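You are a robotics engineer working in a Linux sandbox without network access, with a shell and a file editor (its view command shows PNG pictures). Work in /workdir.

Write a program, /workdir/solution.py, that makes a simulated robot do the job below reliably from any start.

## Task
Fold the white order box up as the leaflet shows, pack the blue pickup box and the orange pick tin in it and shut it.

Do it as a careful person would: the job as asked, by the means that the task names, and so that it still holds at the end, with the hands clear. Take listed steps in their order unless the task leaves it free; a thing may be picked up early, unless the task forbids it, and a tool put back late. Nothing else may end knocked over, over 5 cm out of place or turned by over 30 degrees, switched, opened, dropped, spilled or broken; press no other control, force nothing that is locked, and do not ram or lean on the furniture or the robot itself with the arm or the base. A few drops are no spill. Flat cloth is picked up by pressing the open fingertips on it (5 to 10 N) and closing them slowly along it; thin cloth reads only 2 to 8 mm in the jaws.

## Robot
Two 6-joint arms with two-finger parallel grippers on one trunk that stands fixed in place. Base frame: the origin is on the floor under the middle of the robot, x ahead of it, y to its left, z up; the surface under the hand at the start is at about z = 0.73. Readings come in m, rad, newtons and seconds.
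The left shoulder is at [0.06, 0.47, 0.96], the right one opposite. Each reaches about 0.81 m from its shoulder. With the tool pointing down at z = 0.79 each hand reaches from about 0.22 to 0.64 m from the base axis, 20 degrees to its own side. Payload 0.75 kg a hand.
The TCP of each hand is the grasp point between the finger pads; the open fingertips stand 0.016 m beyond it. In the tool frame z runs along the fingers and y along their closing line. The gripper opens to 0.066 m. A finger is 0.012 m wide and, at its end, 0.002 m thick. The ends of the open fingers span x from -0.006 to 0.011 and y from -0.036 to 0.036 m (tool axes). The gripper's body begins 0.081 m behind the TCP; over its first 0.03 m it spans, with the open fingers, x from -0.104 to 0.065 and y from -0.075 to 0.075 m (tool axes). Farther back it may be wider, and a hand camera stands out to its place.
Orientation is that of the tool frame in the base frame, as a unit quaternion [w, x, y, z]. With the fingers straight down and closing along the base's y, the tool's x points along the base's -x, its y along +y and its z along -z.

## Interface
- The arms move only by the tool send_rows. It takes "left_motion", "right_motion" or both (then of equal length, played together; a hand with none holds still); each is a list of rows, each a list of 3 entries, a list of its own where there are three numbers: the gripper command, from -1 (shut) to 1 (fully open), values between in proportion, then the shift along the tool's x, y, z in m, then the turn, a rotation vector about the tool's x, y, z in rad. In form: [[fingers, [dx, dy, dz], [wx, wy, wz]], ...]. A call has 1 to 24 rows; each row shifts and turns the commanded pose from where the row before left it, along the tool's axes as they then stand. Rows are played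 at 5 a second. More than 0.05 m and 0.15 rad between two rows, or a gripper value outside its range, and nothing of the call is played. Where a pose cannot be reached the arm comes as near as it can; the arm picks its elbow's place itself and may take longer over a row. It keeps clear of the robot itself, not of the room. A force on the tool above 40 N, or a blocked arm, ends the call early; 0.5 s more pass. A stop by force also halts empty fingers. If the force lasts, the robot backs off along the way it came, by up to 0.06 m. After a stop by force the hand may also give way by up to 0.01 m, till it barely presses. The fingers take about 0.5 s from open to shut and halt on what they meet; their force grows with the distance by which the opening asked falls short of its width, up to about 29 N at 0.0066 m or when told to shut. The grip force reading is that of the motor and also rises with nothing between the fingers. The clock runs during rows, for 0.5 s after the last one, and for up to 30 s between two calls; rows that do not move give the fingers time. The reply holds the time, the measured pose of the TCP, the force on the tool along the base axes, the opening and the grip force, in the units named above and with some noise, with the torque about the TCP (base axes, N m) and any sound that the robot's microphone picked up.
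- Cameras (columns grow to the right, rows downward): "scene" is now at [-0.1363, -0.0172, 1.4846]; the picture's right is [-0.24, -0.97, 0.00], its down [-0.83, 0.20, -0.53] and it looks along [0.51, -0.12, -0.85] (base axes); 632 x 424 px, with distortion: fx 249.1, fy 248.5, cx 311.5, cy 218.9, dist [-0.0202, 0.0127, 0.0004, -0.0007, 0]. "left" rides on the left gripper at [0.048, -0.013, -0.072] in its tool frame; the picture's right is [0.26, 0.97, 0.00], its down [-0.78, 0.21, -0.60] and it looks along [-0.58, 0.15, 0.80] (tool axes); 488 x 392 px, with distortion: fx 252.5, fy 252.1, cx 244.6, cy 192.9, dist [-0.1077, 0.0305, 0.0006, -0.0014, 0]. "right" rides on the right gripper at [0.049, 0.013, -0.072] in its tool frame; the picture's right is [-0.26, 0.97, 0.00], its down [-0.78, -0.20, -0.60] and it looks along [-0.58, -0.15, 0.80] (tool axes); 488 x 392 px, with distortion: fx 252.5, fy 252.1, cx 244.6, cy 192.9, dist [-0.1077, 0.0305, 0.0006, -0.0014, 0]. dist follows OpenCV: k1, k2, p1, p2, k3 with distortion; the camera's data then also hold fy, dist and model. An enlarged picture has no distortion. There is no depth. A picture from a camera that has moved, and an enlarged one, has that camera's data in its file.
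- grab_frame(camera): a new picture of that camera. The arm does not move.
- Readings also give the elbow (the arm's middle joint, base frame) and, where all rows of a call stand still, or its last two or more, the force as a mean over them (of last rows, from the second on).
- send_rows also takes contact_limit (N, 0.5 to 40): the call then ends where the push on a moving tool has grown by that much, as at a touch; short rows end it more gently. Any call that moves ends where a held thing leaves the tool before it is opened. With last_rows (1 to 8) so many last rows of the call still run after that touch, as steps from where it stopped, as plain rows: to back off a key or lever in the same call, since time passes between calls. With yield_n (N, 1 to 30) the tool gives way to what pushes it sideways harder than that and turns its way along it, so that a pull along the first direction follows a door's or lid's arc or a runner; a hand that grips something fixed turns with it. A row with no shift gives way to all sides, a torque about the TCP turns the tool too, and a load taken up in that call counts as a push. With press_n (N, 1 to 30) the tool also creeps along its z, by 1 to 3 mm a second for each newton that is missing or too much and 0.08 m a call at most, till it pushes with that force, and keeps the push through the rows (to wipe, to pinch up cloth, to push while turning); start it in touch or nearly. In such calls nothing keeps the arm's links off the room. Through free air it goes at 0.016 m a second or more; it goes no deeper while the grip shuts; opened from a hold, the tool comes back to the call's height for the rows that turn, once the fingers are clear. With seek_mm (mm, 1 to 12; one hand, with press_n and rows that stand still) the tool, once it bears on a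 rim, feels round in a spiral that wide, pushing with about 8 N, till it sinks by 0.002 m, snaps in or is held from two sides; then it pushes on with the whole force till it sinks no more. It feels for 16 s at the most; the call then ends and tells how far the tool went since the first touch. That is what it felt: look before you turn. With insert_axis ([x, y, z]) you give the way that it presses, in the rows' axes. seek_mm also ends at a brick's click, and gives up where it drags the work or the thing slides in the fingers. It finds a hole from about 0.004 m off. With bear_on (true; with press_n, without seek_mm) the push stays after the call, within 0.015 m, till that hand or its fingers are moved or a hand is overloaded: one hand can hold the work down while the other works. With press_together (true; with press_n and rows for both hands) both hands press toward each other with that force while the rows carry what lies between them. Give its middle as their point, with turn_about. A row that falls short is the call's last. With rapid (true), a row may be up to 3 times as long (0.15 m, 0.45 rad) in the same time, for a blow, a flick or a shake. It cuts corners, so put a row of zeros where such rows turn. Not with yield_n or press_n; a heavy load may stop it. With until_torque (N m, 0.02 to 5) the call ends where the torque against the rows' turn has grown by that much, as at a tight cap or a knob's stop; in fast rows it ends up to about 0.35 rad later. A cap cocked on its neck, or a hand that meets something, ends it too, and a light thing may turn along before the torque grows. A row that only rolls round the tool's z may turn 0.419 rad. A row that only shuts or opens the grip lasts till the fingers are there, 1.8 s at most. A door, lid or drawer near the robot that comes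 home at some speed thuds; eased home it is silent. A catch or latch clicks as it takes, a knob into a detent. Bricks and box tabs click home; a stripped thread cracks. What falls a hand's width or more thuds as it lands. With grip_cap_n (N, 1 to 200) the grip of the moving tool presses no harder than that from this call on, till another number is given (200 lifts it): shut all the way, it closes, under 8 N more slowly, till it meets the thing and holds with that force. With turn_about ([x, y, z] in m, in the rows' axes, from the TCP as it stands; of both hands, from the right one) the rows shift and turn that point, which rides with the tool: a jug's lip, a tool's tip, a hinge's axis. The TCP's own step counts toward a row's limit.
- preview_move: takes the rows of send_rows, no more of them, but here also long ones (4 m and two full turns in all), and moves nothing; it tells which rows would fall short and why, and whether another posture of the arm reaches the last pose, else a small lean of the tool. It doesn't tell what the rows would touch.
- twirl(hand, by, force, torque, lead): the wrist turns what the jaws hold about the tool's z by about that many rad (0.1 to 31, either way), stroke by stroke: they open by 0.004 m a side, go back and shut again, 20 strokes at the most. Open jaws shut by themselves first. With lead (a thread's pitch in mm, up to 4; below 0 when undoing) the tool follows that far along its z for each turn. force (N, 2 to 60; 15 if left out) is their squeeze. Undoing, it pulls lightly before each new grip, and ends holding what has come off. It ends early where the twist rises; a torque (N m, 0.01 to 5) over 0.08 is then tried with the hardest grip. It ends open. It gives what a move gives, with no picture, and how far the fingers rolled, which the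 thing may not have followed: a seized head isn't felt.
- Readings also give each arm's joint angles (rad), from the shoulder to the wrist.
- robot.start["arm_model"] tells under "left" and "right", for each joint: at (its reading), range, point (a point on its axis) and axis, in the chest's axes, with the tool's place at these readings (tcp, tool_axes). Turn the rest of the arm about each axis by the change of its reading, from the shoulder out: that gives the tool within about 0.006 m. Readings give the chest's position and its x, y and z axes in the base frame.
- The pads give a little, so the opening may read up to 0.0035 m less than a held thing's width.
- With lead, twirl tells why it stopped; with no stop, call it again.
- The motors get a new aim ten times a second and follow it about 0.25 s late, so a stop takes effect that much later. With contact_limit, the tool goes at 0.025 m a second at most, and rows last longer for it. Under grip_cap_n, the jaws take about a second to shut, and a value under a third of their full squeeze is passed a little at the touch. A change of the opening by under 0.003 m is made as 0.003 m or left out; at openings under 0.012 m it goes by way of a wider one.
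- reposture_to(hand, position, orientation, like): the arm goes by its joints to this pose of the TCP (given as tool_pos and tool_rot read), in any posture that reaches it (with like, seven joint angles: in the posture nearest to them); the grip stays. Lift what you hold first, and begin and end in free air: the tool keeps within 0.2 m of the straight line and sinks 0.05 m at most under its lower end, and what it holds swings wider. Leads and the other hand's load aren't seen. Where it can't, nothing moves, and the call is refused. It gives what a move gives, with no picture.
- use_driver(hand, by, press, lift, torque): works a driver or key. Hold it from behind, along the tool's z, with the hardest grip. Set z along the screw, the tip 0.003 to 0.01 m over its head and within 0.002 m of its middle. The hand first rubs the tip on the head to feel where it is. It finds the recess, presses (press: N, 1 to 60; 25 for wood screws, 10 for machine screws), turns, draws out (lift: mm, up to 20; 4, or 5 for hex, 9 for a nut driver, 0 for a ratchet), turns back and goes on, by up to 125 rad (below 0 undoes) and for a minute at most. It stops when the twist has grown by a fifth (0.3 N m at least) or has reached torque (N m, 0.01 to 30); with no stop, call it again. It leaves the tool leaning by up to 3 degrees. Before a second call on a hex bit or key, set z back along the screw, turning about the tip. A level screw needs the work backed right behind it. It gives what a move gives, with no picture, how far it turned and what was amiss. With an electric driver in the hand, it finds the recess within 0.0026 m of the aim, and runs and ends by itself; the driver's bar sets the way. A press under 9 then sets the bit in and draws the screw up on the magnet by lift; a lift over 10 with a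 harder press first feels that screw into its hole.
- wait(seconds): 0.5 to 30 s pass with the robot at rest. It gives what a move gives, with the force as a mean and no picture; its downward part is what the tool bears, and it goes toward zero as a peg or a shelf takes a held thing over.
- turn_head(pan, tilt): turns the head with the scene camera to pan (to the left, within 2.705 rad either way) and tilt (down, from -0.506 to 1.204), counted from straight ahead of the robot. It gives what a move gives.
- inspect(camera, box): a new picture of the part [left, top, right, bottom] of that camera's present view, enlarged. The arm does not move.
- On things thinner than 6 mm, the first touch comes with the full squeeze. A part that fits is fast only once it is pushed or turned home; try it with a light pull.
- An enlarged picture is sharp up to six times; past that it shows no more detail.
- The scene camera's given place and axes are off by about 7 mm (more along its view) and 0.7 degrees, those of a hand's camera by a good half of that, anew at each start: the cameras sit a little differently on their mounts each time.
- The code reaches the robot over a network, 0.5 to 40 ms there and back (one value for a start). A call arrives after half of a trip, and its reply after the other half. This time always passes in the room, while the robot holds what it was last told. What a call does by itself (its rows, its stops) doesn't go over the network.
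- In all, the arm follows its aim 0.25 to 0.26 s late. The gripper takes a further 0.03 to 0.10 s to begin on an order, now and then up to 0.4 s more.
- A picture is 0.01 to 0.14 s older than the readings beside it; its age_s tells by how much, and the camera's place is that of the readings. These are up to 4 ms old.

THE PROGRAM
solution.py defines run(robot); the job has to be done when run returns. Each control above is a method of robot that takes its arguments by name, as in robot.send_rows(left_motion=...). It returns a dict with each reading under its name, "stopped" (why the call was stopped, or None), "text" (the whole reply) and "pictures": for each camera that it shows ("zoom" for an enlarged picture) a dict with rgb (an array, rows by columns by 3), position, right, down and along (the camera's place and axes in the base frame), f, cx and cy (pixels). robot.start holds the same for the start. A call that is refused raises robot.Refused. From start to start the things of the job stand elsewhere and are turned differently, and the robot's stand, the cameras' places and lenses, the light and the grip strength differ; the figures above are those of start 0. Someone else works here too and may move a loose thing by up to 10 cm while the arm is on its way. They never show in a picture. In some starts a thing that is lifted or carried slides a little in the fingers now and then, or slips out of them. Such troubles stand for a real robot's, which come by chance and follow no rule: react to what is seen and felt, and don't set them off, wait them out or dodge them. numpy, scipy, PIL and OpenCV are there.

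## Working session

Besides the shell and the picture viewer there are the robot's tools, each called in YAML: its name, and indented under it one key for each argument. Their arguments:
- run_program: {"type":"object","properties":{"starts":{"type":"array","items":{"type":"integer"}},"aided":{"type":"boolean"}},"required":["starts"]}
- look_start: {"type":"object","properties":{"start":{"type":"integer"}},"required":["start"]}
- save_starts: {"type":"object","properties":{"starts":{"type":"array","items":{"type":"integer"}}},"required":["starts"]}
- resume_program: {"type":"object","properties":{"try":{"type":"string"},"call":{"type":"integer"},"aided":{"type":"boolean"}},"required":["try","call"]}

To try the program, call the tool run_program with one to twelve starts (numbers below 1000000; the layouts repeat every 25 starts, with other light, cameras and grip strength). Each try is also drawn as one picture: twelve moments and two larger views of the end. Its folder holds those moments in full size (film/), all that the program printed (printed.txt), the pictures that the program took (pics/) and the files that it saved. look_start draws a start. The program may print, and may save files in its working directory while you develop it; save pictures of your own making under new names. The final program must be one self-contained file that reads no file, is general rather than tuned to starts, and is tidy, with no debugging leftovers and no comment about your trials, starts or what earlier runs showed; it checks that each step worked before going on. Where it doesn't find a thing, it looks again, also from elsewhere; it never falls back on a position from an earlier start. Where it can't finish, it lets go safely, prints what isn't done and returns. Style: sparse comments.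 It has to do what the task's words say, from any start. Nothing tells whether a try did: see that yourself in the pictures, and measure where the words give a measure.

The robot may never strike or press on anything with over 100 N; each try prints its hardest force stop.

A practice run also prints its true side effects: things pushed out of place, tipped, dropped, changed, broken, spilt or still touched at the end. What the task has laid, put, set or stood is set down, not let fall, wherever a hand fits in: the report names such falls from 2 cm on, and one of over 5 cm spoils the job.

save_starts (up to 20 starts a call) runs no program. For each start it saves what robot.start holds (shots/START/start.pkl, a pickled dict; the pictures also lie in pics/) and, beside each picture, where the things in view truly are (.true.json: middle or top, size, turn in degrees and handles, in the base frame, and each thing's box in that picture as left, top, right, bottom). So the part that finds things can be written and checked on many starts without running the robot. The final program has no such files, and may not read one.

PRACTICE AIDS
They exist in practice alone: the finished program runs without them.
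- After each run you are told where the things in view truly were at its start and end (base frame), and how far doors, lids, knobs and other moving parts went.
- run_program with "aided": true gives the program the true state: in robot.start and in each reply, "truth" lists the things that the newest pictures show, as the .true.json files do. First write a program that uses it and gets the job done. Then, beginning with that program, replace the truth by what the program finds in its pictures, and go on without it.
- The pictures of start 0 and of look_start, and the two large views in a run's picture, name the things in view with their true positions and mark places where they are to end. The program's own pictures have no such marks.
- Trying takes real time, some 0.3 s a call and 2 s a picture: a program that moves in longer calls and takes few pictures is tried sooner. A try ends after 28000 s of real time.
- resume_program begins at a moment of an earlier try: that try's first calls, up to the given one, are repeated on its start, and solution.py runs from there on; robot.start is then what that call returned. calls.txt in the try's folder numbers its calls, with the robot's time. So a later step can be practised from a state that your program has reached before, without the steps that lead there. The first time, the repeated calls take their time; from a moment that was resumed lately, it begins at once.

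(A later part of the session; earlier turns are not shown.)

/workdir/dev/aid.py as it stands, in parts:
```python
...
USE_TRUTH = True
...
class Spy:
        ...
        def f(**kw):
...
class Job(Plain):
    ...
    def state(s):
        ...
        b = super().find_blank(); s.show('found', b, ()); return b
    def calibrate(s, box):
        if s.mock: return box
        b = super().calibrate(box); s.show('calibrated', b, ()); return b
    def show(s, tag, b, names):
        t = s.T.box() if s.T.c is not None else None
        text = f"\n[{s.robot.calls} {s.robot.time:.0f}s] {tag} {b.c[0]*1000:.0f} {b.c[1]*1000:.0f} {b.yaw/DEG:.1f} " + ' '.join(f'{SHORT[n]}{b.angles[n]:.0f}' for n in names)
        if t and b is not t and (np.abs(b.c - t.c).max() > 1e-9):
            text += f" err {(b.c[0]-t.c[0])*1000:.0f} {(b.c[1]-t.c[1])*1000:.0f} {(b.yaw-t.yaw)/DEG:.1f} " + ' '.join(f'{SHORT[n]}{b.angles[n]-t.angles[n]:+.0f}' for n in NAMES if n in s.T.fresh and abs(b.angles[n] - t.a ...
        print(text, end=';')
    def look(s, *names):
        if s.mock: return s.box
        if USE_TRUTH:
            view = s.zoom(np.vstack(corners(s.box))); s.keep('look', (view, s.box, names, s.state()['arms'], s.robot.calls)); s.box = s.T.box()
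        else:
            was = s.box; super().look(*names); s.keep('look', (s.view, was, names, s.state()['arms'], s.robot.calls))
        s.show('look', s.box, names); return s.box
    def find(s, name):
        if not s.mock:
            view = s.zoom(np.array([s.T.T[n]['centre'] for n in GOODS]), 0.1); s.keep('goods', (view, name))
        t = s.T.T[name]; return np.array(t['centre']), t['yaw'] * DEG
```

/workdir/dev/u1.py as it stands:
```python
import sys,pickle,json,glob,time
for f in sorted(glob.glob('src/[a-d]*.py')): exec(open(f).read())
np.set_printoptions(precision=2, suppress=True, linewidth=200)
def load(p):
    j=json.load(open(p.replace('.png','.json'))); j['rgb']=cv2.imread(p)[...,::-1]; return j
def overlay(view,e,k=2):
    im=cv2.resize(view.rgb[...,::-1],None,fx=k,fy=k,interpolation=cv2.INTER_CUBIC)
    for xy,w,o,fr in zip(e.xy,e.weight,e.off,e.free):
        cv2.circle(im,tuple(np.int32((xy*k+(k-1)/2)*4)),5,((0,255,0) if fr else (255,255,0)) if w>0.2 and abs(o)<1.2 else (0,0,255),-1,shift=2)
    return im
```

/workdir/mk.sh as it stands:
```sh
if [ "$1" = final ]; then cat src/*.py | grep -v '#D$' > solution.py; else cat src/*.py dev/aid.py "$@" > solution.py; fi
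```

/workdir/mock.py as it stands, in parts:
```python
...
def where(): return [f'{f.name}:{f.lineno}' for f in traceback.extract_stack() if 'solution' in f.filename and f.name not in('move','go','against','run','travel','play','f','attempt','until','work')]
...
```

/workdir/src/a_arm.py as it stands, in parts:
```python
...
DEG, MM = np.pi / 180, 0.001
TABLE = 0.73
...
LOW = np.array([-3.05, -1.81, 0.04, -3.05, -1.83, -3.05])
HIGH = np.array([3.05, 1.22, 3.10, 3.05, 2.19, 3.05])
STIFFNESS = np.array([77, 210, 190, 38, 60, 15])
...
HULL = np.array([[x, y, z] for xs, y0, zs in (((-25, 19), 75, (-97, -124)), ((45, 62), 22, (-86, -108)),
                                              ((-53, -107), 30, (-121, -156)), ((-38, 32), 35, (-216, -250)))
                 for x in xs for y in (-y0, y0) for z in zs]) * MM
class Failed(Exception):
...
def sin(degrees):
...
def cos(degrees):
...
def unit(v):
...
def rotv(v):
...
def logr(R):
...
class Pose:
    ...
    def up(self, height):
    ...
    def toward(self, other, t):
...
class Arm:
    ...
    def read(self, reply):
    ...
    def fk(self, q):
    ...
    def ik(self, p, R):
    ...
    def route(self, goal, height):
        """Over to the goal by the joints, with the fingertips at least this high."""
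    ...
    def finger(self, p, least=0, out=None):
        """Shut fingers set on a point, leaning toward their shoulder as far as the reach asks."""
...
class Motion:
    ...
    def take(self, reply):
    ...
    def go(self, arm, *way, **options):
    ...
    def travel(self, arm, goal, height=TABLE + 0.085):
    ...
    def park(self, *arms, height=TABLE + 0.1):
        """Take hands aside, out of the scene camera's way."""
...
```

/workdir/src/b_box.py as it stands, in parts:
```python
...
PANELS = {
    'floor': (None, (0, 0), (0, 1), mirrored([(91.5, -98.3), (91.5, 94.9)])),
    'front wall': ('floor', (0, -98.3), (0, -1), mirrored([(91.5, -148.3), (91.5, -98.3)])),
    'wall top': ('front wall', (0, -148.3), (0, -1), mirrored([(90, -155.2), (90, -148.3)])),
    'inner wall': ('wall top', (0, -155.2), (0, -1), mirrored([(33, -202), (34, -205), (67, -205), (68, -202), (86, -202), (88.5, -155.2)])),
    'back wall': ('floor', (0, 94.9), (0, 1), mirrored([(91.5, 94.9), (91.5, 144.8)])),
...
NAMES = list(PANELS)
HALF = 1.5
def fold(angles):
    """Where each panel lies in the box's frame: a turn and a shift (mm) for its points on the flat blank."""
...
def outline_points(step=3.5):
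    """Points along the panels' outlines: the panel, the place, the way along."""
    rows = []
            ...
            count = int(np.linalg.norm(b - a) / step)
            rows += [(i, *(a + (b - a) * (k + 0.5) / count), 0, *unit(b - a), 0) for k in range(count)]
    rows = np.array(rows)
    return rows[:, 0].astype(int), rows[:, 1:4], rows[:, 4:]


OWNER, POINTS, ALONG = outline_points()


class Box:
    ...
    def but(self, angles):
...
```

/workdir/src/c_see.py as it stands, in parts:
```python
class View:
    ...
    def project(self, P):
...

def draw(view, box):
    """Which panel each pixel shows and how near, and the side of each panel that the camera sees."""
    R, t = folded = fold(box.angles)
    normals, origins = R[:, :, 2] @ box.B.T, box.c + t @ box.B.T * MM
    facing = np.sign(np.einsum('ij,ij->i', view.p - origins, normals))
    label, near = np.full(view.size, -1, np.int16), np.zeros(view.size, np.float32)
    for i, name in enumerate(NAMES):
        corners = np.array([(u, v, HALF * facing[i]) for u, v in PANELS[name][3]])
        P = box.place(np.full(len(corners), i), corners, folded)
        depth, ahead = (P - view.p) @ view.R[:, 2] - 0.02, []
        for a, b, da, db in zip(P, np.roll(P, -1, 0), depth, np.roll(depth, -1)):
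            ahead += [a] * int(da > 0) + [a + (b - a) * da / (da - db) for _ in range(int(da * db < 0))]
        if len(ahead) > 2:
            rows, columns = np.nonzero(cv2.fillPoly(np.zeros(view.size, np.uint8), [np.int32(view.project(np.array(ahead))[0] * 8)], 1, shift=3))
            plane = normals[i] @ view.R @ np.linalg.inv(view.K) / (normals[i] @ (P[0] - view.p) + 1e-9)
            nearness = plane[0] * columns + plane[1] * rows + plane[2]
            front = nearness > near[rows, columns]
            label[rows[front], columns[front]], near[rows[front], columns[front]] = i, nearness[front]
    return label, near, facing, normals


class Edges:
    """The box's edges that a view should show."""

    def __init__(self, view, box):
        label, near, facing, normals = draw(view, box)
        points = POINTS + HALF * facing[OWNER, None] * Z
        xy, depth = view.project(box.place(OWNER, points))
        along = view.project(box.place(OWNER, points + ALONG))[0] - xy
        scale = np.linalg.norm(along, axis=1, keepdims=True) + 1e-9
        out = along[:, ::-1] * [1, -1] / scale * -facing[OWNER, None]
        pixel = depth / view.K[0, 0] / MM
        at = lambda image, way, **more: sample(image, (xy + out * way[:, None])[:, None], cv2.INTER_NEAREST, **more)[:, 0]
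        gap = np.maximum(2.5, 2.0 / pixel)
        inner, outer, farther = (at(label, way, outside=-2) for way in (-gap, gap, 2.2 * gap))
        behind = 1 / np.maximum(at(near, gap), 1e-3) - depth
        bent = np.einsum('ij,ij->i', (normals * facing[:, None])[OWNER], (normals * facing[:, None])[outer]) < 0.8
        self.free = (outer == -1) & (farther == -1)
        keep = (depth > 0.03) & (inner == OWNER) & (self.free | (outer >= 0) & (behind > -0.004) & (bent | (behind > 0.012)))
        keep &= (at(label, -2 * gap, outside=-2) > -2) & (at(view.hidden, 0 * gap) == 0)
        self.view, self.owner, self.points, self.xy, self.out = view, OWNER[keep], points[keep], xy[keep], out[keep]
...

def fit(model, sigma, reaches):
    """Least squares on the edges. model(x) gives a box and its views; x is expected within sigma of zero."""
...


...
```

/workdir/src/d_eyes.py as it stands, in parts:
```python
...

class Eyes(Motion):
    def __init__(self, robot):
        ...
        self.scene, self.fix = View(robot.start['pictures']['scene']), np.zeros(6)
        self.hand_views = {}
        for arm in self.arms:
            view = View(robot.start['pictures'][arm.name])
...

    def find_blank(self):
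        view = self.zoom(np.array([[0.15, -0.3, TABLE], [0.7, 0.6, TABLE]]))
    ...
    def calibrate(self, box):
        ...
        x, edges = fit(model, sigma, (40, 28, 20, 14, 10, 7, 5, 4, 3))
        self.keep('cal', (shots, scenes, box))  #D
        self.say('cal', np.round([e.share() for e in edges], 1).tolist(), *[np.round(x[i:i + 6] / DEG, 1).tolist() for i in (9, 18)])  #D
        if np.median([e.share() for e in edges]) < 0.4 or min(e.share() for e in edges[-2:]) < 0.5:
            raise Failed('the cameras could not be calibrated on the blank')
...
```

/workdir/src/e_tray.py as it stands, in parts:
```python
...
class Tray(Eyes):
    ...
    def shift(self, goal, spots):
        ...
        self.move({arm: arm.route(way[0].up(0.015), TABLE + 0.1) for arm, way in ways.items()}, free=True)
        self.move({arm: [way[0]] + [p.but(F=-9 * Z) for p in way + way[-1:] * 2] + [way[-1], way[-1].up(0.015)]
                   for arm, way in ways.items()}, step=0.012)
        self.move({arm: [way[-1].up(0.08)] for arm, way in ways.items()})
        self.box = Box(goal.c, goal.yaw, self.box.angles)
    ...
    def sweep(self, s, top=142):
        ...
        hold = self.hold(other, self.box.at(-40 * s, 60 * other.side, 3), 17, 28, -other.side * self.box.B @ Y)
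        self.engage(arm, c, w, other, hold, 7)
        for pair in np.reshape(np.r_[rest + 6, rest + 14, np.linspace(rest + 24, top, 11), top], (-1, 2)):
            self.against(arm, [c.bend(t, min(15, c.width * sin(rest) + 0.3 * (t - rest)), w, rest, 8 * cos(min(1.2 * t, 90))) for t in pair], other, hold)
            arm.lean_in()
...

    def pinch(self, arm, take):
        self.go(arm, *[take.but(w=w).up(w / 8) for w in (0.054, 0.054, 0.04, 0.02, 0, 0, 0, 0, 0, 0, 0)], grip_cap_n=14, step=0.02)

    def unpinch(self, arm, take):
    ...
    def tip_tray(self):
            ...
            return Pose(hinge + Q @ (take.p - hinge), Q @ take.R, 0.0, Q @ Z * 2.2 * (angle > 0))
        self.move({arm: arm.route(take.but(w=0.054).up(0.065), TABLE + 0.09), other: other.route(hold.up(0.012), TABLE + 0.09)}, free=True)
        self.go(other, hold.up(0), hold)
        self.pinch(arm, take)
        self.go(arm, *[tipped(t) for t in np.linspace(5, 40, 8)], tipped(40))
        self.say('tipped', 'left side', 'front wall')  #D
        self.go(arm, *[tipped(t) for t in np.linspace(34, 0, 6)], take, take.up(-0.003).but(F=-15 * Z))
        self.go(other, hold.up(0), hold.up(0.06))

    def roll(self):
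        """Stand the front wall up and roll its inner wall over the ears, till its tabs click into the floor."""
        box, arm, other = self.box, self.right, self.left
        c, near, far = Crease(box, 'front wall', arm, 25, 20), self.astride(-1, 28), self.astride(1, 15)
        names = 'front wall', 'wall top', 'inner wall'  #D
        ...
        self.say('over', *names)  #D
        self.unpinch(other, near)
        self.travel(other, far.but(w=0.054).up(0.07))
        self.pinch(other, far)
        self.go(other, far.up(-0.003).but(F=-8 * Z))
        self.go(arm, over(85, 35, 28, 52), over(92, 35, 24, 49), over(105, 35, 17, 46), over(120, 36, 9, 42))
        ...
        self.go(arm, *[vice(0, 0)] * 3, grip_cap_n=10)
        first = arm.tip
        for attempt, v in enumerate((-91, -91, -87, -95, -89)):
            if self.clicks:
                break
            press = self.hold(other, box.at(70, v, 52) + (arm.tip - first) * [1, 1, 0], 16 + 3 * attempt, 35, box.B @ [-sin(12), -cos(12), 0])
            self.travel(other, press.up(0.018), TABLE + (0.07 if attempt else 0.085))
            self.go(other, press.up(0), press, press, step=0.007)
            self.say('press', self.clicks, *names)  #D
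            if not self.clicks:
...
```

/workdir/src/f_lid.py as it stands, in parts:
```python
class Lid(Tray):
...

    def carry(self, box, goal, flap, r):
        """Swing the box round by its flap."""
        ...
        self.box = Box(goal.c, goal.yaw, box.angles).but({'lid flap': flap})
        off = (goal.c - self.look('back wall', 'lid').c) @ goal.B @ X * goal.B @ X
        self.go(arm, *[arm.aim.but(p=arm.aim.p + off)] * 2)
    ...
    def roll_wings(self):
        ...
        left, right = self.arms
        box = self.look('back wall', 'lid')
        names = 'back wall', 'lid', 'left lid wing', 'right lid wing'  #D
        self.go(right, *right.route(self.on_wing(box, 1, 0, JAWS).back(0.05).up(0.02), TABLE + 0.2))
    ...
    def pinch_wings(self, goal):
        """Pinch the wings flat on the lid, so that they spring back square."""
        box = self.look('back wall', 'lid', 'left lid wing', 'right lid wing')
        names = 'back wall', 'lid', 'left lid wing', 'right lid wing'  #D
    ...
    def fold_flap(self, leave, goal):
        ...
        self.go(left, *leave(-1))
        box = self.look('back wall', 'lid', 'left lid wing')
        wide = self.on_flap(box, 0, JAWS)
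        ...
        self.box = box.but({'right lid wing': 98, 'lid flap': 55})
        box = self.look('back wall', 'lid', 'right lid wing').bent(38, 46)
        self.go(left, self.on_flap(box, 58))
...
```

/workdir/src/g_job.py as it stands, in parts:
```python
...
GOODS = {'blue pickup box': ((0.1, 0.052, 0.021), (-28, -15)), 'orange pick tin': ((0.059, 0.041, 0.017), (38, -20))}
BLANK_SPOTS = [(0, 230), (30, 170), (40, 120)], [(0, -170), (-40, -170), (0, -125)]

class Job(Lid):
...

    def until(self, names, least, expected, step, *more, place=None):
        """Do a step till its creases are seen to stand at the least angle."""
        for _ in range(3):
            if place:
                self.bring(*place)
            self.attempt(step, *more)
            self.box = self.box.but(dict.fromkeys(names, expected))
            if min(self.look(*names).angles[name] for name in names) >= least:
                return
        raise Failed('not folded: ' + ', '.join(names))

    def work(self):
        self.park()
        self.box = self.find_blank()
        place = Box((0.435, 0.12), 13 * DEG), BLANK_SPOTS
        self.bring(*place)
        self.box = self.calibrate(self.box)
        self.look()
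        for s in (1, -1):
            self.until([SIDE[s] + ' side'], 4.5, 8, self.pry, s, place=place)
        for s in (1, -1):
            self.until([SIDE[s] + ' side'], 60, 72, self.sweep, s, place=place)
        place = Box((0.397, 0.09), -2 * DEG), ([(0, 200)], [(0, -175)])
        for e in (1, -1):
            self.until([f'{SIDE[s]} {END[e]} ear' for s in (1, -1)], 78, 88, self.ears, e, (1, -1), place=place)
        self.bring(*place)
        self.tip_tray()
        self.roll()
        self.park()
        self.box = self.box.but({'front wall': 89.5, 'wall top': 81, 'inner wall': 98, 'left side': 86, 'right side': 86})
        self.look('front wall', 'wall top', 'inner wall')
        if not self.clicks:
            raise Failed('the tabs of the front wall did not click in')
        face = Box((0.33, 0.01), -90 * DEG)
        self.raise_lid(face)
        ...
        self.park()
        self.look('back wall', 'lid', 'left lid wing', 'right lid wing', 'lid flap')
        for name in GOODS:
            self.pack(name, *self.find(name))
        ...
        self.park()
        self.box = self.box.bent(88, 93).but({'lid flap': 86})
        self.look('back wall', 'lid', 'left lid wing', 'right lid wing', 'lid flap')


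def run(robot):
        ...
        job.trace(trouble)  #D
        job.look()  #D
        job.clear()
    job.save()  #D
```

```bash
cd /workdir
python - <<'E'
s=open('src/b_box.py').read()
s=s.replace('''    """Points along the panels' outlines: the panel, the place, the way along."""''','''    """Points along the panels' outlines: the panel, the place, the way along, and whether it is a cut edge."""''')
s=s.replace('''            rows += [(i, *(a + (b - a) * (k + 0.5) / count), 0, *unit(b - a), 0) for k in range(count)]
    rows = np.array(rows)
    return rows[:, 0].astype(int), rows[:, 1:4], rows[:, 4:]


OWNER, POINTS, ALONG = outline_points()''','''            rows += [(i, *(a + (b - a) * (k + 0.5) / count), 0, *unit(b - a), 0) for k in range(count)]
    rows = np.array(rows)
    outlines = [np.float32(panel[3]) for panel in PANELS.values()]
    cut = [all(cv2.pointPolygonTest(outline, (u + dv, v - du), False) < 0 for outline in outlines) for _, u, v, _, du, dv, _ in rows]
    return rows[:, 0].astype(int), rows[:, 1:4], rows[:, 4:], np.array(cut)


OWNER, POINTS, ALONG, CUT = outline_points()''')
open('src/b_box.py','w').write(s)
s=open('src/c_see.py').read()
a,b=s.index('def draw('),s.index('def fit(')
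s=s[:a]+'''def draw(view, box):
    """Which panel each pixel shows and how near, the side of each panel that the camera sees, and the panels' axes."""
    R, t = folded = fold(box.angles)
    axes = box.B @ R
    facing = np.sign(np.einsum('ij,ij->i', view.p - box.c - t @ box.B.T * MM, axes[:, :, 2]))
    label, near = np.full(view.size, -1, np.int16), np.zeros(view.size, np.float32)
    for i, name in enumerate(NAMES):
        P = box.place(np.full(len(PANELS[name][3]), i), [(u, v, HALF * facing[i]) for u, v in PANELS[name][3]], folded)
        depth, ahead = (P - view.p) @ view.R[:, 2] - 0.02, []
        for a, b, da, db in zip(P, np.roll(P, -1, 0), depth, np.roll(depth, -1)):
            ahead += [a] * int(da > 0) + [a + (b - a) * da / (da - db) for _ in range(int(da * db < 0))]
        if len(ahead) < 3:
            continue
        xy = view.project(np.array(ahead))[0]
        (left, top), (right, bottom) = np.clip([xy.min(0) - 1, xy.max(0) + 2], 0, view.size[::-1]).astype(int)
        if right > left and bottom > top:
            part = np.s_[top:bottom, left:right]
            inside = cv2.fillPoly(np.zeros(label[part].shape, np.uint8), [np.int32((xy - [left, top]) * 8)], 1, shift=3)
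            plane = axes[i, :, 2] @ view.R @ np.linalg.inv(view.K) / (axes[i, :, 2] @ (P[0] - view.p) + 1e-9)
            nearness = np.minimum(plane[0] * np.arange(left, right) + (plane[1] * np.arange(top, bottom) + plane[2])[:, None], 1 / max(depth.min(), 0.001))
            front = (inside > 0) & (nearness > near[part])
            label[part][front], near[part][front] = i, nearness[front]
    return label, near, facing, axes


class Edges:
    """The box's edges that a view should show: free ones against the table, steps in shade, and the dark bands of cut edges."""

    def __init__(self, view, box):
        self.label, near, facing, axes = draw(view, box)
        folded, normals = fold(box.angles), axes[:, :, 2] * facing[:, None]
        sight = view.p - box.place(OWNER, POINTS, folded)
        band = np.einsum('ni,nij,nj->n', sight, axes[OWNER], np.cross(ALONG, Z)) / np.linalg.norm(sight, axis=1)
        band = CUT & (band > 0.6) & (view.p[2] - sight[:, 2] > TABLE + 0.012)
        points = POINTS + HALF * (facing[OWNER] * ~band)[:, None] * Z
        xy, depth = view.project(box.place(OWNER, points, folded))
        along = view.project(box.place(OWNER, points + ALONG, folded))[0] - xy
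        length = np.linalg.norm(along, axis=1) + 1e-9
        out = along[:, ::-1] * [1, -1] * -(facing[OWNER] / length)[:, None]
        pixel = depth / view.K[0, 0] / MM
        gap = np.maximum(2.5, 2.0 / pixel)

        def at(image, way, outside=0):
            return sample(image, (xy + out * (gap * way)[:, None])[:, None], cv2.INTER_NEAREST, outside)[:, 0]
        inner, outer, farther = (at(self.label, way, -2) for way in (-1, 1, 2.2))
        behind = 1 / np.maximum(at(near, 1), 1e-3) - depth
        bent = np.einsum('ij,ij->i', normals[OWNER], normals[outer]) < 0.8
        free = (outer == -1) & (farther == -1) & ~band
        keep = np.where(band, at(near, 0) * (depth - 0.008) < 1,
                        (inner == OWNER) & (free | (outer >= 0) & (behind > -0.004) & (bent | (behind > 0.012))))
        keep &= (depth > 0.03) & (length * pixel > 0.3) & (at(self.label, -2, -2) > -2) & (at(view.hidden, 0) == 0)
        self.view, self.owner, self.points, self.xy, self.out = view, OWNER[keep], points[keep], xy[keep], out[keep]
        self.free, self.band, self.pixel = free[keep], band[keep], pixel[keep]

    def contrast(self, steps):
        """How strong an edge there is so many pixels outside each point."""
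        if not len(self.xy):
            return np.zeros((0, len(steps)))
        line, along = self.xy[:, None] + self.out[:, None] * steps[:, None], self.out[:, ::-1] * [1, -1]

        def tone(way):
            return sum(sample(self.view.log, line + (self.out * np.reshape(way, (-1, 1)) + along * b)[:, None]) for b in (-1.5, 0, 1.5)) / 3
        rise = tone(1) - tone(-1)
        strength = np.where(self.free[:, None], rise[..., 1] - 2 * rise[..., 0], np.abs(rise[..., 0]))
        if self.band.any():
            a, b, c = (tone(way * (1.2 + 1.8 / self.pixel))[..., 2] for way in (-1, 0, 1))
            strength = np.where(self.band[:, None], 0.4 * (np.minimum(a, c) + (a + c) / 2) - 0.8 * b, strength)
        return strength

    def search(self, reach):
        """Move each point to the likeliest edge within reach (pixels)."""
        steps = np.arange(-reach - 1, reach + 1.01, 0.5)
        strength = self.contrast(steps)
        a, b, c = strength[:, :-2], strength[:, 1:-1], strength[:, 2:]
        merit = np.where((b >= a) & (b > c), np.tanh(b / 0.35) * np.exp(-0.5 * (steps[1:-1] / reach) ** 2), 0)
        k, rows = merit.argmax(1), np.arange(len(merit))
        a, b, c = a[rows, k], b[rows, k], c[rows, k]
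        self.off = steps[k + 1] + np.clip(0.25 * (a - c) / np.minimum(a - 2 * b + c, -1e-6), -0.5, 0.5)
        self.found = self.xy + self.out * self.off[:, None]
        self.weight = np.clip((b - 0.05) / 0.2, 0, 1) * (merit[rows, k] > 0) * np.where(self.free | self.band, 1, 0.5)
        return self

    def miss(self, box, view, folded):
        return ((view.project(box.place(self.owner, self.points, folded))[0] - self.found) * self.out).sum(1)

    def share(self):
        return float(((self.weight > 0.2) & (np.abs(self.off) < 1.5)).sum() / max(len(self.off), 30))

    def support(self):
        """For each point, from -1 to 1, whether the picture has an edge there."""
        strength = self.contrast(np.arange(-2, 2.1)).max(1, initial=0)
        return np.where(self.free | self.band, np.tanh((strength - 0.14) / 0.1), 0.5 * np.tanh((strength - 0.07) / 0.07))


'''+s[b:]
open('src/c_see.py','w').write(s)
s=open('src/d_eyes.py').read()
s=s.replace('''class Eyes(Motion):''','''def track(view, box, names, far=False):
    """Fit the box to a view, from where it is expected; the named creases may stand at any angle."""
    bare = np.minimum(warmth(view), 0)

    def merit(box):
        edges = Edges(view, box)
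        return edges.support().sum() + bare[edges.label >= 0].sum() * np.median(np.r_[edges.pixel, 1]) ** 2 / 40

    def refine(box, reaches):
        x, (edges,) = fit(lambda x: (moved(box, x, NAMES[1:]), [view]), np.array([0.01, 0.01, 0.05] + [5 if name in names else 2 for name in NAMES[1:]]), reaches)
        return moved(box, x, NAMES[1:]), edges
    found = locate(view, box, np.arange(-48, 49, 3) if far else np.arange(-12, 13, 2), 0.2 if far else 0.045)[0]
    box = max((refine(start, (10, 7, 4))[0] for start in (found, box)), key=merit)
    expected = box.angles
    if len(names) > 1:
        box = max((box.but({name: expected[name] * t for name in names}) for t in np.linspace(1, 0, 11)), key=merit)
    for _ in range(2):
        edges, before = Edges(view, box), box
        support = edges.support()
        for i, name in enumerate(NAMES[1:], 1):
            if name in names or support[edges.owner == i].sum() < -3:
                step = 3 if name in ('back wall', 'lid') else 6
                angles = [a for a in box.angles[name] + step * np.arange(-60, 60) if -6 < a < max(112, expected[name] + 8)]
                box = max((box.but({name: a}) for a in angles), key=lambda b: merit(b) - min(abs(b.angles[name] - expected[name]), 40) / 8)
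        box, edges = refine(box, (5, 3, 2))
        if all(abs(box.angles[name] - before.angles[name]) < 5 for name in NAMES):
            break
    return box, edges


class Eyes(Motion):''')
s=s.replace('''    def find_blank(self):''','''    def look(self, *names):
        """Bring the model of the box up to date."""
        for far in (False, True):
            self.view = self.zoom(np.vstack(corners(self.box)), 0.18 if far else 0.06)
            box, edges = track(self.view, self.box, names, far)
            if edges.share() > 0.5:
                self.box = box
                return box
        raise Failed('the order box was lost from sight')

    def find_blank(self):''')
open('src/d_eyes.py','w').write(s)
E
cat >> dev/u1.py <<'E'
SHORT = {n: ''.join(w[0] for w in n.split()).upper() for n in NAMES}
def unplain(x):
    if isinstance(x,dict) and x.get('kind')=='view':
        v=View(dict(f=x['K'][0,0],fy=x['K'][1,1],cx=x['K'][0,2],cy=x['K'][1,2],position=x['p'],right=x['R'][:,0],down=x['R'][:,1],along=x['R'][:,2],rgb=x['rgb'])); v.hidden=x['hidden']; return v
    if isinstance(x,dict) and x.get('kind')=='box': return Box(x['c'],x['yaw'],x['angles'])
    return type(x)(map(unplain,x)) if isinstance(x,(list,tuple)) else x
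def looks(run,tag='look'):
    for d in sorted(glob.glob(f'runs/{run}*')):
        L=pickle.load(open(d+'/log.pkl','rb')); cal=[i for i,e in enumerate(L) if e[0]=='cal']
        for i,e in enumerate(L):
            if e[0]==tag and (not cal or i>cal[0]): yield d[5:],i,unplain(e)
def overlay(view,e,k=1.5):
    im=cv2.resize(view.rgb[...,::-1],None,fx=k,fy=k,interpolation=cv2.INTER_CUBIC)
    for xy,s,fr,b in zip(e.xy,e.support(),e.free,e.band):
        cv2.circle(im,tuple(np.int32((xy*k+(k-1)/2)*4)),4,((0,255,0) if fr else (255,0,255) if b else (255,255,0)) if s>0 else (0,0,255),-1,shift=2)
    return im
def sheet(ims,n=2):
    while len(ims)%n: ims.append(ims[0]*0)
    cv2.imwrite('v/m.png',np.vstack([np.hstack(ims[i:i+n]) for i in range(0,len(ims),n)]))
E
cat > v/tr.py <<'E'
exec(open('dev/u1.py').read())
ims=[]; show=sys.argv[2].split(',') if len(sys.argv)>2 else []; first={}; only=len(sys.argv)>3
for d,i,(_,(view,was,names,*_),truth,fresh,T) in looks(sys.argv[1]):
    key=f'{d[9:]}:{i}'
    if only and key not in show: continue
    t0=time.time(); b,e=track(view,was,names); err=np.r_[(b.c-truth.c)[:2]*1000,(b.yaw-truth.yaw)/DEG]; f=first.setdefault(d,err*(not only))
    bad=' '.join(f'{SHORT[n]}{truth.angles[n]:.0f}{b.angles[n]-truth.angles[n]:+.0f}' for n in NAMES if n in fresh and abs(b.angles[n]-truth.angles[n])>(2.5 if n in names else 5))
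    if bad or np.abs(err-f).max()>2.2 or e.share()<0.7 or key in show: print(key,f'{time.time()-t0:.1f}s sh{e.share():.2f}',(err-f).round(1),bad)
    if key in show: ims.append(overlay(view,e,1.3))
if ims: sheet(ims)
E
time python v/tr.py 073 10:12,10:14,26:17,15:13
```

```text
10:12 0.5s sh0.73 [ 0.7 -0.2  0.1] 
10:14 0.5s sh0.73 [ 0.4  0.1 -0.3] 
10:15 1.2s sh0.68 [3.2 1.2 0.3] FW0+96 WT0+88 IW0+99
15:13 0.5s sh0.83 [0.2 0.6 0.1] 
15:15 1.2s sh0.48 [8.5 1.5 1.6] FW8+85 WT1+75 IW0+99 LBE86-6 LLW1-5
26:16 0.5s sh0.79 [-0.4 -0.3  0.1] LFE89+3 RFE87+7
26:17 0.5s sh0.80 [-0.3 -0.2  0.1] LFE89+3
26:18 1.2s sh0.78 [0.9 0.2 0.1] WT79-12 LFE90+12 RFE90+9
26:19 0.5s sh0.78 [0.9 0.  0.1] LFE90+12 RFE90+11
29:10 0.2s sh0.92 [-2.6  0.6 -0.1] 
37:15 0.5s sh0.86 [-0.9  0.1 -0.3] LFE91+3 RFE90+3
37:17 1.2s sh0.85 [-1.1  0.2 -0.2] WT0+4
real	0m31.555s
user	0m31.596s
sys	0m0.148s
```

View /workdir/v/m.png

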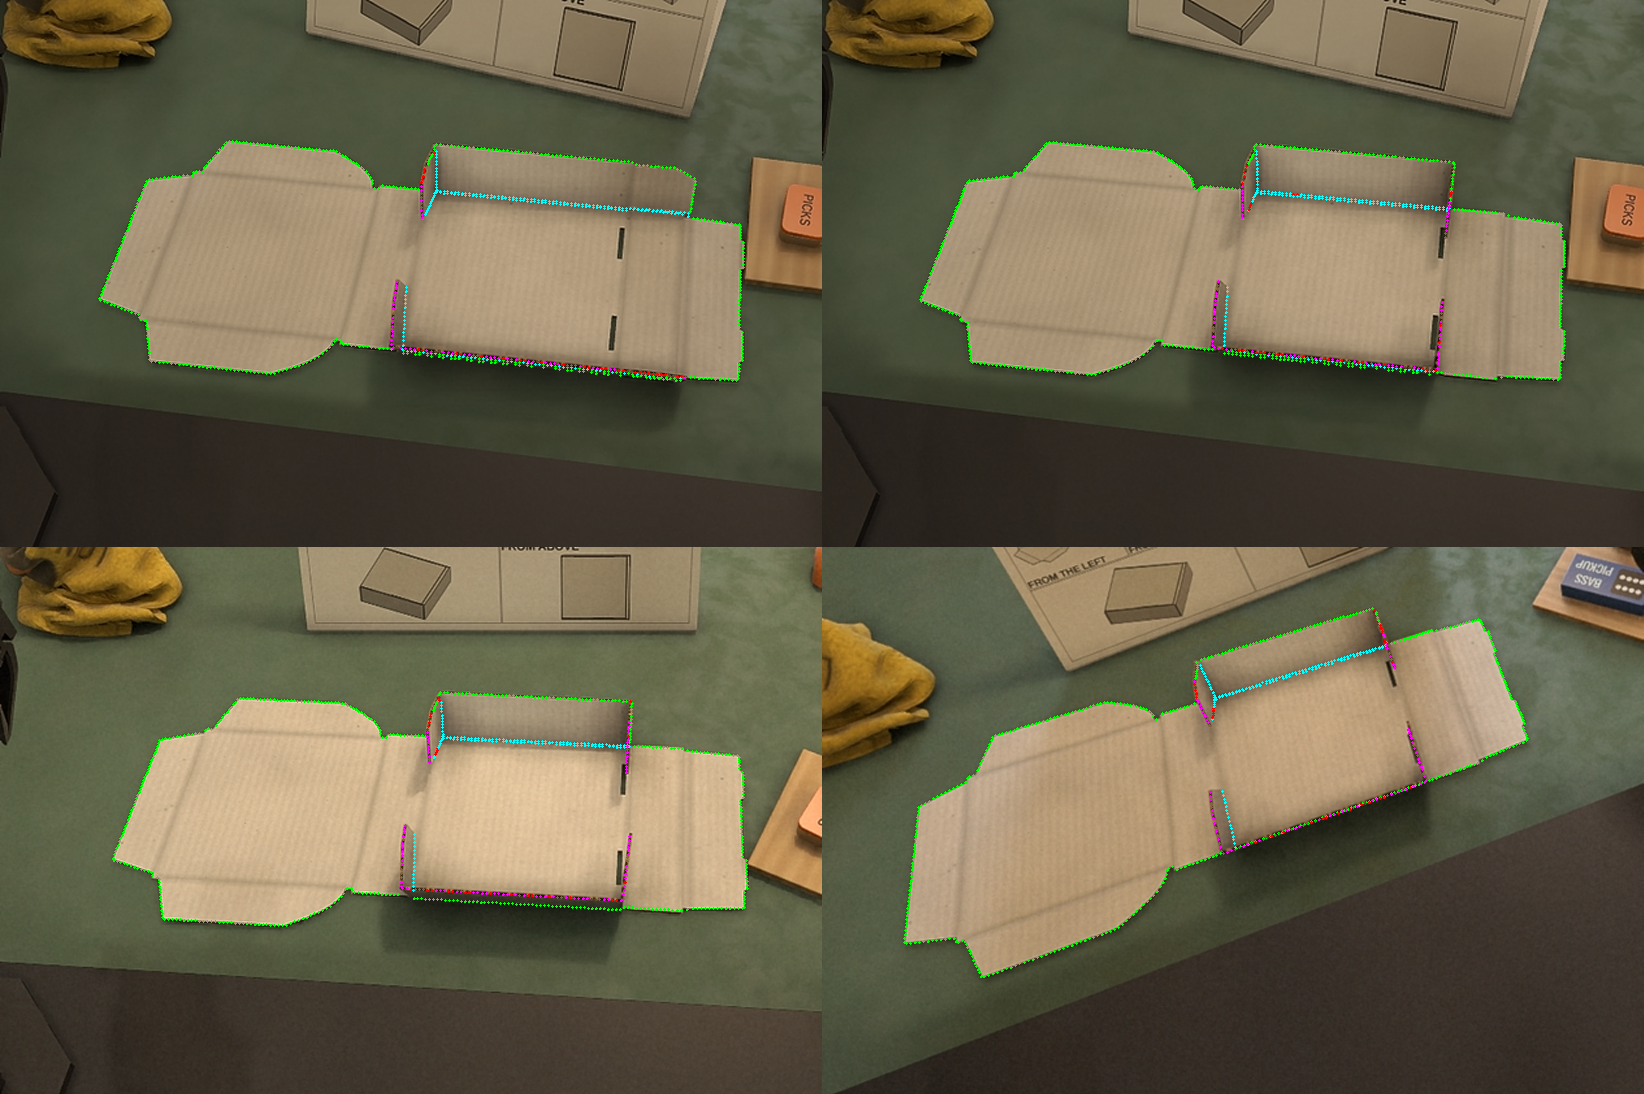

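```bash
cd /workdir; cat > rep.py <<'E'
def rep(f,*pairs):
    s=open(f).read()
    for a,b in zip(pairs[::2],pairs[1::2]):
        assert s.count(a)==1,(f,s.count(a),a[:70])
        s=s.replace(a,b)
    open(f,'w').write(s)
def between(f,a,b,new):
    s=open(f).read(); assert s.count(a)==1,(s.count(a),a); i=s.index(a); j=s.index(b,i+1) if b else len(s)
    open(f,'w').write(s[:i]+new+s[j:])
E
python - <<'E'
from rep import *
rep('src/d_eyes.py',
'''def track(view, box, names, far=False):
    """Fit the box to a view, from where it is expected; the named creases may stand at any angle."""
    bare = np.minimum(warmth(view), 0)
''','''def track(view, box, changes, fixed=(), far=False):
    """Fit the box to a view, from where it was; the creases in changes should have moved to those angles, but may not have."""
    bare, old, box = np.minimum(warmth(view), 0), box.angles, box.but(changes)
    expected, loose = box.angles, [name for name in NAMES[1:] if name not in fixed]
''',
'''        x, (edges,) = fit(lambda x: (moved(box, x, NAMES[1:]), [view]), np.array([0.01, 0.01, 0.05] + [5 if name in names else 2 for name in NAMES[1:]]), reaches)
        return moved(box, x, NAMES[1:]), edges''','''        x, (edges,) = fit(lambda x: (moved(box, x, loose), [view]), np.array([0.01, 0.01, 0.05] + [5 if name in changes else 2 for name in loose]), reaches)
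        return moved(box, x, loose), edges''',
'''    expected = box.angles
    if len(names) > 1:
        box = max((box.but({name: expected[name] * t for name in names}) for t in np.linspace(1, 0, 11)), key=merit)
''','''    box = max((box.but({name: old[name] + (angle - old[name]) * t for name, angle in changes.items()}) for t in np.linspace(1, 0, 9)), key=merit)
''',
'''        for i, name in enumerate(NAMES[1:], 1):
            if name in names or support[edges.owner == i].sum() < -3:''','''        for name in loose:
            if name in changes or support[edges.owner == NAMES.index(name)].sum() < -3:''',
'''    def look(self, *names):
        """Bring the model of the box up to date."""
        for far in (False, True):
            self.view = self.zoom(np.vstack(corners(self.box)), 0.18 if far else 0.06)
            box, edges = track(self.view, self.box, names, far)
''','''    def look(self, changes=None):
        """Bring the model of the box up to date."""
        for far in (False, True):
            self.view = self.zoom(np.vstack(corners(self.box) + corners(self.box.but(changes or {}))), 0.18 if far else 0.05)
            box, edges = track(self.view, self.box, changes or {}, self.fixed, far)
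''',
'''        self.hand_views = {}
''','''        self.hand_views, self.fixed = {}, ()
''',
'''        self.keep('cal', (shots, scenes, box))  #D
        self.say('cal', np.round([e.share() for e in edges], 1).tolist(), *[np.round(x[i:i + 6] / DEG, 1).tolist() for i in (9, 18)])  #D
''','''        self.keep('cal', (shots, scenes, box))  #D
        self.say('cal', round(min(e.share() for e in edges), 1))  #D
''')
rep('src/e_tray.py',
'''        self.move({arm: [way[0]] + [p.but(F=-9 * Z) for p in way + way[-1:] * 2] + [way[-1], way[-1].up(0.015)]
                   for arm, way in ways.items()}, step=0.012)
''','''        self.move({arm: [way[0], way[0].but(F=-10 * Z)] + [p.but(F=3 * unit(way[-1].p - way[-2].p) - 10 * Z) for p in way[1:] + way[-1:] * 2]
                   + [way[-1].but(F=-6 * Z), way[-1], way[-1].up(0.015)] for arm, way in ways.items()}, step=0.012)
''',
'''        self.engage(arm, c, w, other, hold, 7)
        for pair''','''        if rest < 16:
            self.engage(arm, c, w, other, hold, 7)
        else:
            outside = c.tip(c.width * cos(rest) + 12, max(c.width * sin(rest) - 15, 3), w)
            self.move({arm: arm.route(outside.up(0.04), TABLE + 0.09), other: other.route(hold.up(0.012), TABLE + 0.09)}, free=True)
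            self.move({arm: [outside], other: [hold.up(0), hold]}, step=0.012)
        squeeze = 8 * (rest < 45)
        for pair''',
"w, rest, 8 * cos(min(1.2 * t, 90)))","w, rest, squeeze * cos(min(1.2 * t, 90)))",
'''    def pinch(self, arm, take):
        self.go(arm, *[take.but(w=w).up(w / 8) for w in (0.054, 0.054, 0.04, 0.02, 0, 0, 0, 0, 0, 0, 0)], grip_cap_n=14, step=0.02)
''','''    def wide(self, take, s, w):
        """The same, with the jaws so far open round the leaning wall."""
        return take.but(p=take.p + w * (self.box.B @ X * s * 0.4 * cos(self.box.angles[SIDE[s] + ' side']) + Z / 8), w=w)

    def pinch(self, arm, take, s):
        self.go(arm, *[self.wide(take, s, w) for w in (0.056, 0.056, 0.04, 0.02, 0, 0, 0, 0, 0, 0, 0)], grip_cap_n=14, step=0.02)
        if not 0.001 < arm.opening < 0.006:
            raise Failed('a side wall was not gripped')
''',
"arm.route(take.but(w=0.054).up(0.065), TABLE + 0.09)","arm.route(self.wide(take, -1, 0.056).up(0.06), TABLE + 0.09)",
"        self.pinch(arm, take)\n","        self.pinch(arm, take, -1)\n",
'''        self.go(other, hold.up(0), hold.up(0.06))

    def roll''','''        self.go(other, hold.up(0), hold.up(0.07), other.finger(box.at(0, -300, 150), 30))
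        self.look({'left side': 90, 'front wall': 8})

    def roll''',
'''        self.travel(other, far.but(w=0.054).up(0.07))
        self.pinch(other, far)
''','''        self.travel(other, self.wide(far, 1, 0.056).up(0.063))
        self.pinch(other, far, 1)
''',
"        self.unpinch(other, near)\n","        self.unpinch(other, hold.up(0.003))\n",
"c, near, far = Crease(box, 'front wall', arm, 25, 20), self.astride(-1, 28), self.astride(1, 15)","c, far = Crease(box, 'front wall', arm, 25, 20), self.astride(1, 15)",
"        first = arm.tip\n        for attempt, v in enumerate((-91, -91, -87, -95, -89)):","        for attempt, inward in enumerate((5, 3, 7, 1, 5)):",
"box.at(70, v, 52) + (arm.tip - first) * [1, 1, 0], 16 + 3 * attempt,","box.at(70, (arm.tip - box.c) @ box.B @ Y / MM + inward, 52), 18 + 3 * attempt,",
"self.say('press', self.clicks, *names)","self.say('press', self.clicks, 'wall top', np.round(box.B.T @ (other.tip - arm.tip) / MM).tolist())",
)
rep('src/f_lid.py',
'''        off = (goal.c - self.look('back wall', 'lid').c)''','''        off = (goal.c - self.look_lid().c)''',
'''    def carry(self''','''    def look_lid(self, *more):
        return self.look({name: self.box.angles[name] for name in ('back wall', 'lid', *more)})

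    def carry(self''',
"        box = self.look('back wall', 'lid')\n","        box = self.look_lid()\n",
"self.look('back wall', 'lid', 'left lid wing', 'right lid wing')","self.look_lid('left lid wing', 'right lid wing')",
"self.look('back wall', 'lid', 'left lid wing')","self.look_lid('left lid wing')",
"self.look('back wall', 'lid', 'right lid wing')","self.look_lid('right lid wing')")
between('src/g_job.py',"    def until(","        face = Box(",'''    def until(self, names, least, expected, step, *more, place=None):
        """Do a step till its creases are seen to stand at the least angle."""
        for _ in range(4):
            if place:
                self.bring(*place)
            self.attempt(step, *more)
            if min(self.look(dict.fromkeys(names, expected)).angles[name] for name in names) >= least:
                return
        raise Failed('not folded: ' + ', '.join(names))

    def work(self):
        self.park()
        self.box = self.find_blank()
        place = Box((0.435, 0.12), 12 * DEG), BLANK_SPOTS
        self.bring(*place)
        self.box = self.calibrate(self.box)
        for s in (1, -1):
            self.until([SIDE[s] + ' side'], 4.5, 8, self.pry, s, place=place)
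        for s in (1, -1):
            self.until([SIDE[s] + ' side'], 66, 70, self.sweep, s, place=place)
        place = Box((0.397, 0.12), -2 * DEG), ([(0, 200)], [(0, -175)])
        for e in (1, -1):
            self.until([f'{SIDE[s]} {END[e]} ear' for s in (1, -1)], 78, 88, self.ears, e, (1, -1), place=place)
        self.bring(*place)
        self.tip_tray()
        self.roll()
        self.park()
        if not self.clicks:
            self.look(ROLLED)
            raise Failed('the tabs of the front wall did not click in')
        self.box, self.fixed = self.box.but(ROLLED), tuple(ROLLED)
        self.look({'left back ear': 88, 'right back ear': 88})
''')
rep('src/g_job.py',"BLANK_SPOTS =","""ROLLED = {'front wall': 89.5, 'wall top': 81, 'inner wall': 98, 'left side': 88.6, 'right side': 88.6,
          'left front ear': 89.6, 'right front ear': 89.6}
BLANK_SPOTS =""",
"""        self.look('back wall', 'lid', 'left lid wing', 'right lid wing', 'lid flap')
        for name""","""        self.look_lid('left lid wing', 'right lid wing', 'lid flap')
        for name""",
"""        self.box = self.box.bent(88, 93).but({'lid flap': 86})
        self.look('back wall', 'lid', 'left lid wing', 'right lid wing', 'lid flap')
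""","""        self.look({'back wall': 88, 'lid': 93, 'lid flap': 86})
""","        job.look()  #D\n","")
between('dev/aid.py',"    def calibrate(s, box):",None,'''    def calibrate(s, box):
        if s.mock: return box
        b = super().calibrate(box); s.show('calibrated', b, ())
        if s.T.c is not None: t = s.T.box(); s.gauge = rotv(Z * (b.yaw - t.yaw)), t.c, b.c, b.yaw - t.yaw
        return b
    def true(s):
        t = s.T.box(); R, a, b, turn = getattr(s, 'gauge', (np.eye(3), 0, 0, 0))
        return Box(b + R @ (t.c - a), t.yaw + turn, t.angles)
    def show(s, tag, b, names):
        text = f"\\n[{s.robot.calls}] {tag}{b.c[0]*1000:.0f} {b.c[1]*1000:.0f} {b.yaw/DEG:.0f} " + ' '.join(f'{SHORT[n]}{b.angles[n]:.0f}' for n in names)
        if s.T.c is not None:
            t = s.true(); e = np.r_[(b.c - t.c)[:2] * 1000, (b.yaw - t.yaw) / DEG]
            if np.abs(e * [1, 1, 2]).max() > 3: text += ' ERR %.0f %.0f %.1f' % tuple(e)
            text += ''.join(f' !{SHORT[n]}{t.angles[n]:.0f}{b.angles[n]-t.angles[n]:+.0f}' for n in NAMES if n in s.T.fresh and abs(b.angles[n] - t.angles[n]) > (3.5 if n in names else 9))
        print(text, end=';')
    def look(s, changes=None):
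        changes = changes or {}
        if s.mock: s.box = s.box.but(changes); return s.box
        was = s.box
        try: super().look(changes)
        except Failed:
            print(' LOST', end='')
            if not (USE_TRUTH and s.T.c is not None): raise
        finally: s.keep('look', (s.view, was, changes, s.state()['arms'], s.robot.calls))
        s.show('', s.box, changes)
        if USE_TRUTH and s.fixed and s.T.c is not None:
            t = s.true(); s.box = Box(t.c, t.yaw, {**s.box.angles, **{n: t.angles[n] for n in s.T.fresh if n in PANELS}})
        return s.box
    def find(s, name):
        if not s.mock:
            view = s.zoom(np.array([s.T.T[n]['centre'] for n in GOODS]), 0.1); s.keep('goods', (view, name))
        t = s.T.T[name]; R, a, b, turn = getattr(s, 'gauge', (np.eye(3), 0, 0, 0))
        return b + R @ (np.array(t['centre']) - a), t['yaw'] * DEG + turn
''')
E
cat > window.py <<'E'
import sys,pickle,glob,traceback
exec(compile(''.join(open(f).read() for f in sorted(glob.glob('src/*.py'))),'<s>','exec'))
DENSE=np.array([[x,y,z] for xs,y0,zs in (((-25,0,19),75,(-97,-124)),((45,62),22,(-86,-108)),((-53,-80,-107),30,(-121,-156)),((-38,0,32),35,(-150,-183,-216,-250)),((-15,15),20,(-40,)),((0,),2,(0,))) for x in xs for y in np.linspace(-y0,y0,2+y0//20) for z in zs])/1000
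class R: start=pickle.load(open('shots/10/start.pkl','rb'))
class W(Job):
    def __init__(s,box):
        Motion.__init__(s,R); s.box=box; s.worst={}; s.far=0; s.fixed=()
        for a in s.arms: a.aim=a.finger(np.array([0.3,0.1+0.38*a.side,0.94]))
    def bad(s,k,v):
        if v<s.worst.get(k,(9,))[0]: s.worst[k]=(v,[f.lineno for f in traceback.extract_stack(limit=7) if f.filename=='<s>' and f.name not in ('go','against','travel','both','release','pinch','unpinch')][-1:])
    def move(s,ways,step=0.035,turn=0.125,free=False,**o):
        rows={}
        for arm,way in ways.items():
            rows[arm],a=[],arm.aim
            for b in way:
                c=int(np.ceil(max(np.linalg.norm(b.p-a.p)/0.04,np.linalg.norm(logr(a.R.T@b.R))/0.2,1)-1e-6)); rows[arm]+=[a.toward(b,(i+1)/c) for i in range(c)]; a=b
        for i in range(max(map(len,rows.values()),default=0)):
            for arm,way in rows.items():
                if i>=len(way): continue
                p=arm.aim=way[i]; q,reach=arm.ik(p.p,p.R); arm.tip,arm.R,arm.opening,arm.squeeze=p.p,p.R,max(p.w,0.003),15
                J=arm.fk(q)[2]; qc=q+J.T@np.r_[p.F,np.cross(p.R@p.at,p.F)]/STIFFNESS; hull=p.p+HULL@p.R.T; c=arm.fk(qc); hc=c[0]+HULL@c[1].T; n=arm.name[0].upper()
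                s.bad(n+'r',(0.6-max(reach,arm.ik(*c[:2])[1]))/0.01); m=np.minimum(qc-LOW,HIGH-qc); s.bad(n+'j%d'%(m.argmin()+1),m.min()/0.02); s.bad(n+'s',(q[4]-0.15)/0.05)
                s.bad(n+'p',np.maximum(hc[:,0]-0.2,hc[:,2]-0.84).min()/0.01); s.far=max(s.far,hull[:,0].max())
            A,B=[a.aim.p+DENSE@a.aim.R.T for a in s.arms]
            s.bad('g',(np.sqrt(((A[:,None]-B[None])**2).sum(2).min())-0.012)/0.01)
        s.clicks+=0.3*(s.clicks>0 or o.get('step')==0.007 or step==0.007)
    def say(s,*a): pass
    def look(s,changes=None): s.box=s.box.but(changes or {}); return s.box
def scan(name,f,xs,ys,yaws,angles={}):
    print(name,xs)
    for yaw in yaws:
        for y in ys:
            out=[]
            for x in xs:
                w=W(Box((x,y),yaw*DEG,angles)); f(w)
                k=min(w.worst,key=lambda k:w.worst[k][0]); out.append('%4.1f%-3s:%-4s'%(w.worst[k][0],k,w.worst[k][1][0] if w.worst[k][1] else ''))
            print(' %3d %.2f'%(yaw,y),''.join(out))
E
cat > v/w1.py <<'E'
exec(open('window.py').read())
S={'left side':70,'right side':70}
def tray(w): w.ears(1,(1,-1)); w.ears(-1,(1,-1)); w.tip_tray(); w.roll()
scan('tray',tray,(.38,.395,.41,.425),(0.10,0.125,0.15),(-8,-2,4),S)
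scan('raise',lambda w:w.raise_lid(Box((0.33,0.01),-90*DEG)),(.37,.395,.42),(0.08,0.11,0.14),(-8,4),ROLLED)
scan('shut',lambda w:w.shut(),(.34,.37,.40,.43),(0.03,0.07,0.11),(-15,-5,5),ROLLED)
E
time python v/w1.py
```

```text
tray (0.38, 0.395, 0.41, 0.425)
  -8 0.10 -0.7g  :915 -0.7g  :915  0.9Rp :829 -0.7Lj6:921 
  -8 0.12 -0.1Rp :828 -0.7g  :915 -0.7g  :915 -3.4Rj2:900 
  -8 0.15 -9.2Rj2:900 -9.2Rj2:903 -9.1Rj2:903 -9.1Rj2:900 
  -2 0.10  0.3g  :915 -0.7g  :915 -0.7g  :915  1.5Rp :828 
  -2 0.12  0.9Rp :829  0.9Rp :829 -0.7g  :915 -2.4Rj2:829 
  -2 0.15 -1.8Rj2:900 -5.0Rj2:900 -9.2Rj2:900 -9.4Rj2:831 
   4 0.10  0.9Lp :831 -0.7g  :915 -0.8Rj2:829 -6.6Rj2:829 
   4 0.12  0.9Lp :829 -2.6Rj2:829 -9.4Rj2:829 -9.4Rj2:826 
   4 0.15 -5.7Rj2:829 -9.4Rj2:831 -9.4Rj2:831 -10.8Rj2:831 
raise (0.37, 0.395, 0.42)
  -8 0.08 -0.2g  :971 -0.2g  :971 -0.2g  :971 
  -8 0.11 -0.2g  :971 -0.2g  :971 -0.2g  :971 
  -8 0.14 -0.2g  :971 -0.2g  :971 -0.2g  :971 
   4 0.08 -1.7Lp :965 -0.6Lp :960 -0.2g  :971 
   4 0.11 -1.7Lp :965 -0.6Lp :960 -0.2g  :971 
   4 0.14 -1.7Lp :965 -0.6Lp :960 -0.2g  :971 
shut (0.34, 0.37, 0.4, 0.43)
 -15 0.03  0.8Rp :1072 3.3Rp :1072 2.9Rr :1077 1.1Rr :1077
 -15 0.07  0.8Rp :1072 1.2Rr :1077-0.4Rr :1077-5.6Rj2:1080
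 -15 0.11 -0.8Rr :1077-5.7Rj2:1080-5.7Rj2:1080-5.8Rj2:1080
  -5 0.03  4.0Rp :1080 4.0g  :1077 2.6Rr :1077 0.9Rr :1077
  -5 0.07  2.5Rr :1077 1.0Rr :1077-0.6Rj2:1077-5.7Rj2:1080
  -5 0.11 -1.0Rr :1077-5.7Rj2:1080-5.8Rj2:1080-5.8Rj2:1080
   5 0.03  4.0g  :1077 3.9Rr :1081 2.2Rr :1081 0.4Rr :1081
   5 0.07  2.2Rr :1077 0.7Rr :1081-1.0Rr :1081-5.7Rj2:1080
   5 0.11 -1.3Rr :1077-5.7Rj2:1080-5.8Rj2:1080-5.9Rj2:1080
real	0m14.782s
user	0m14.928s
sys	0m0.040s
```

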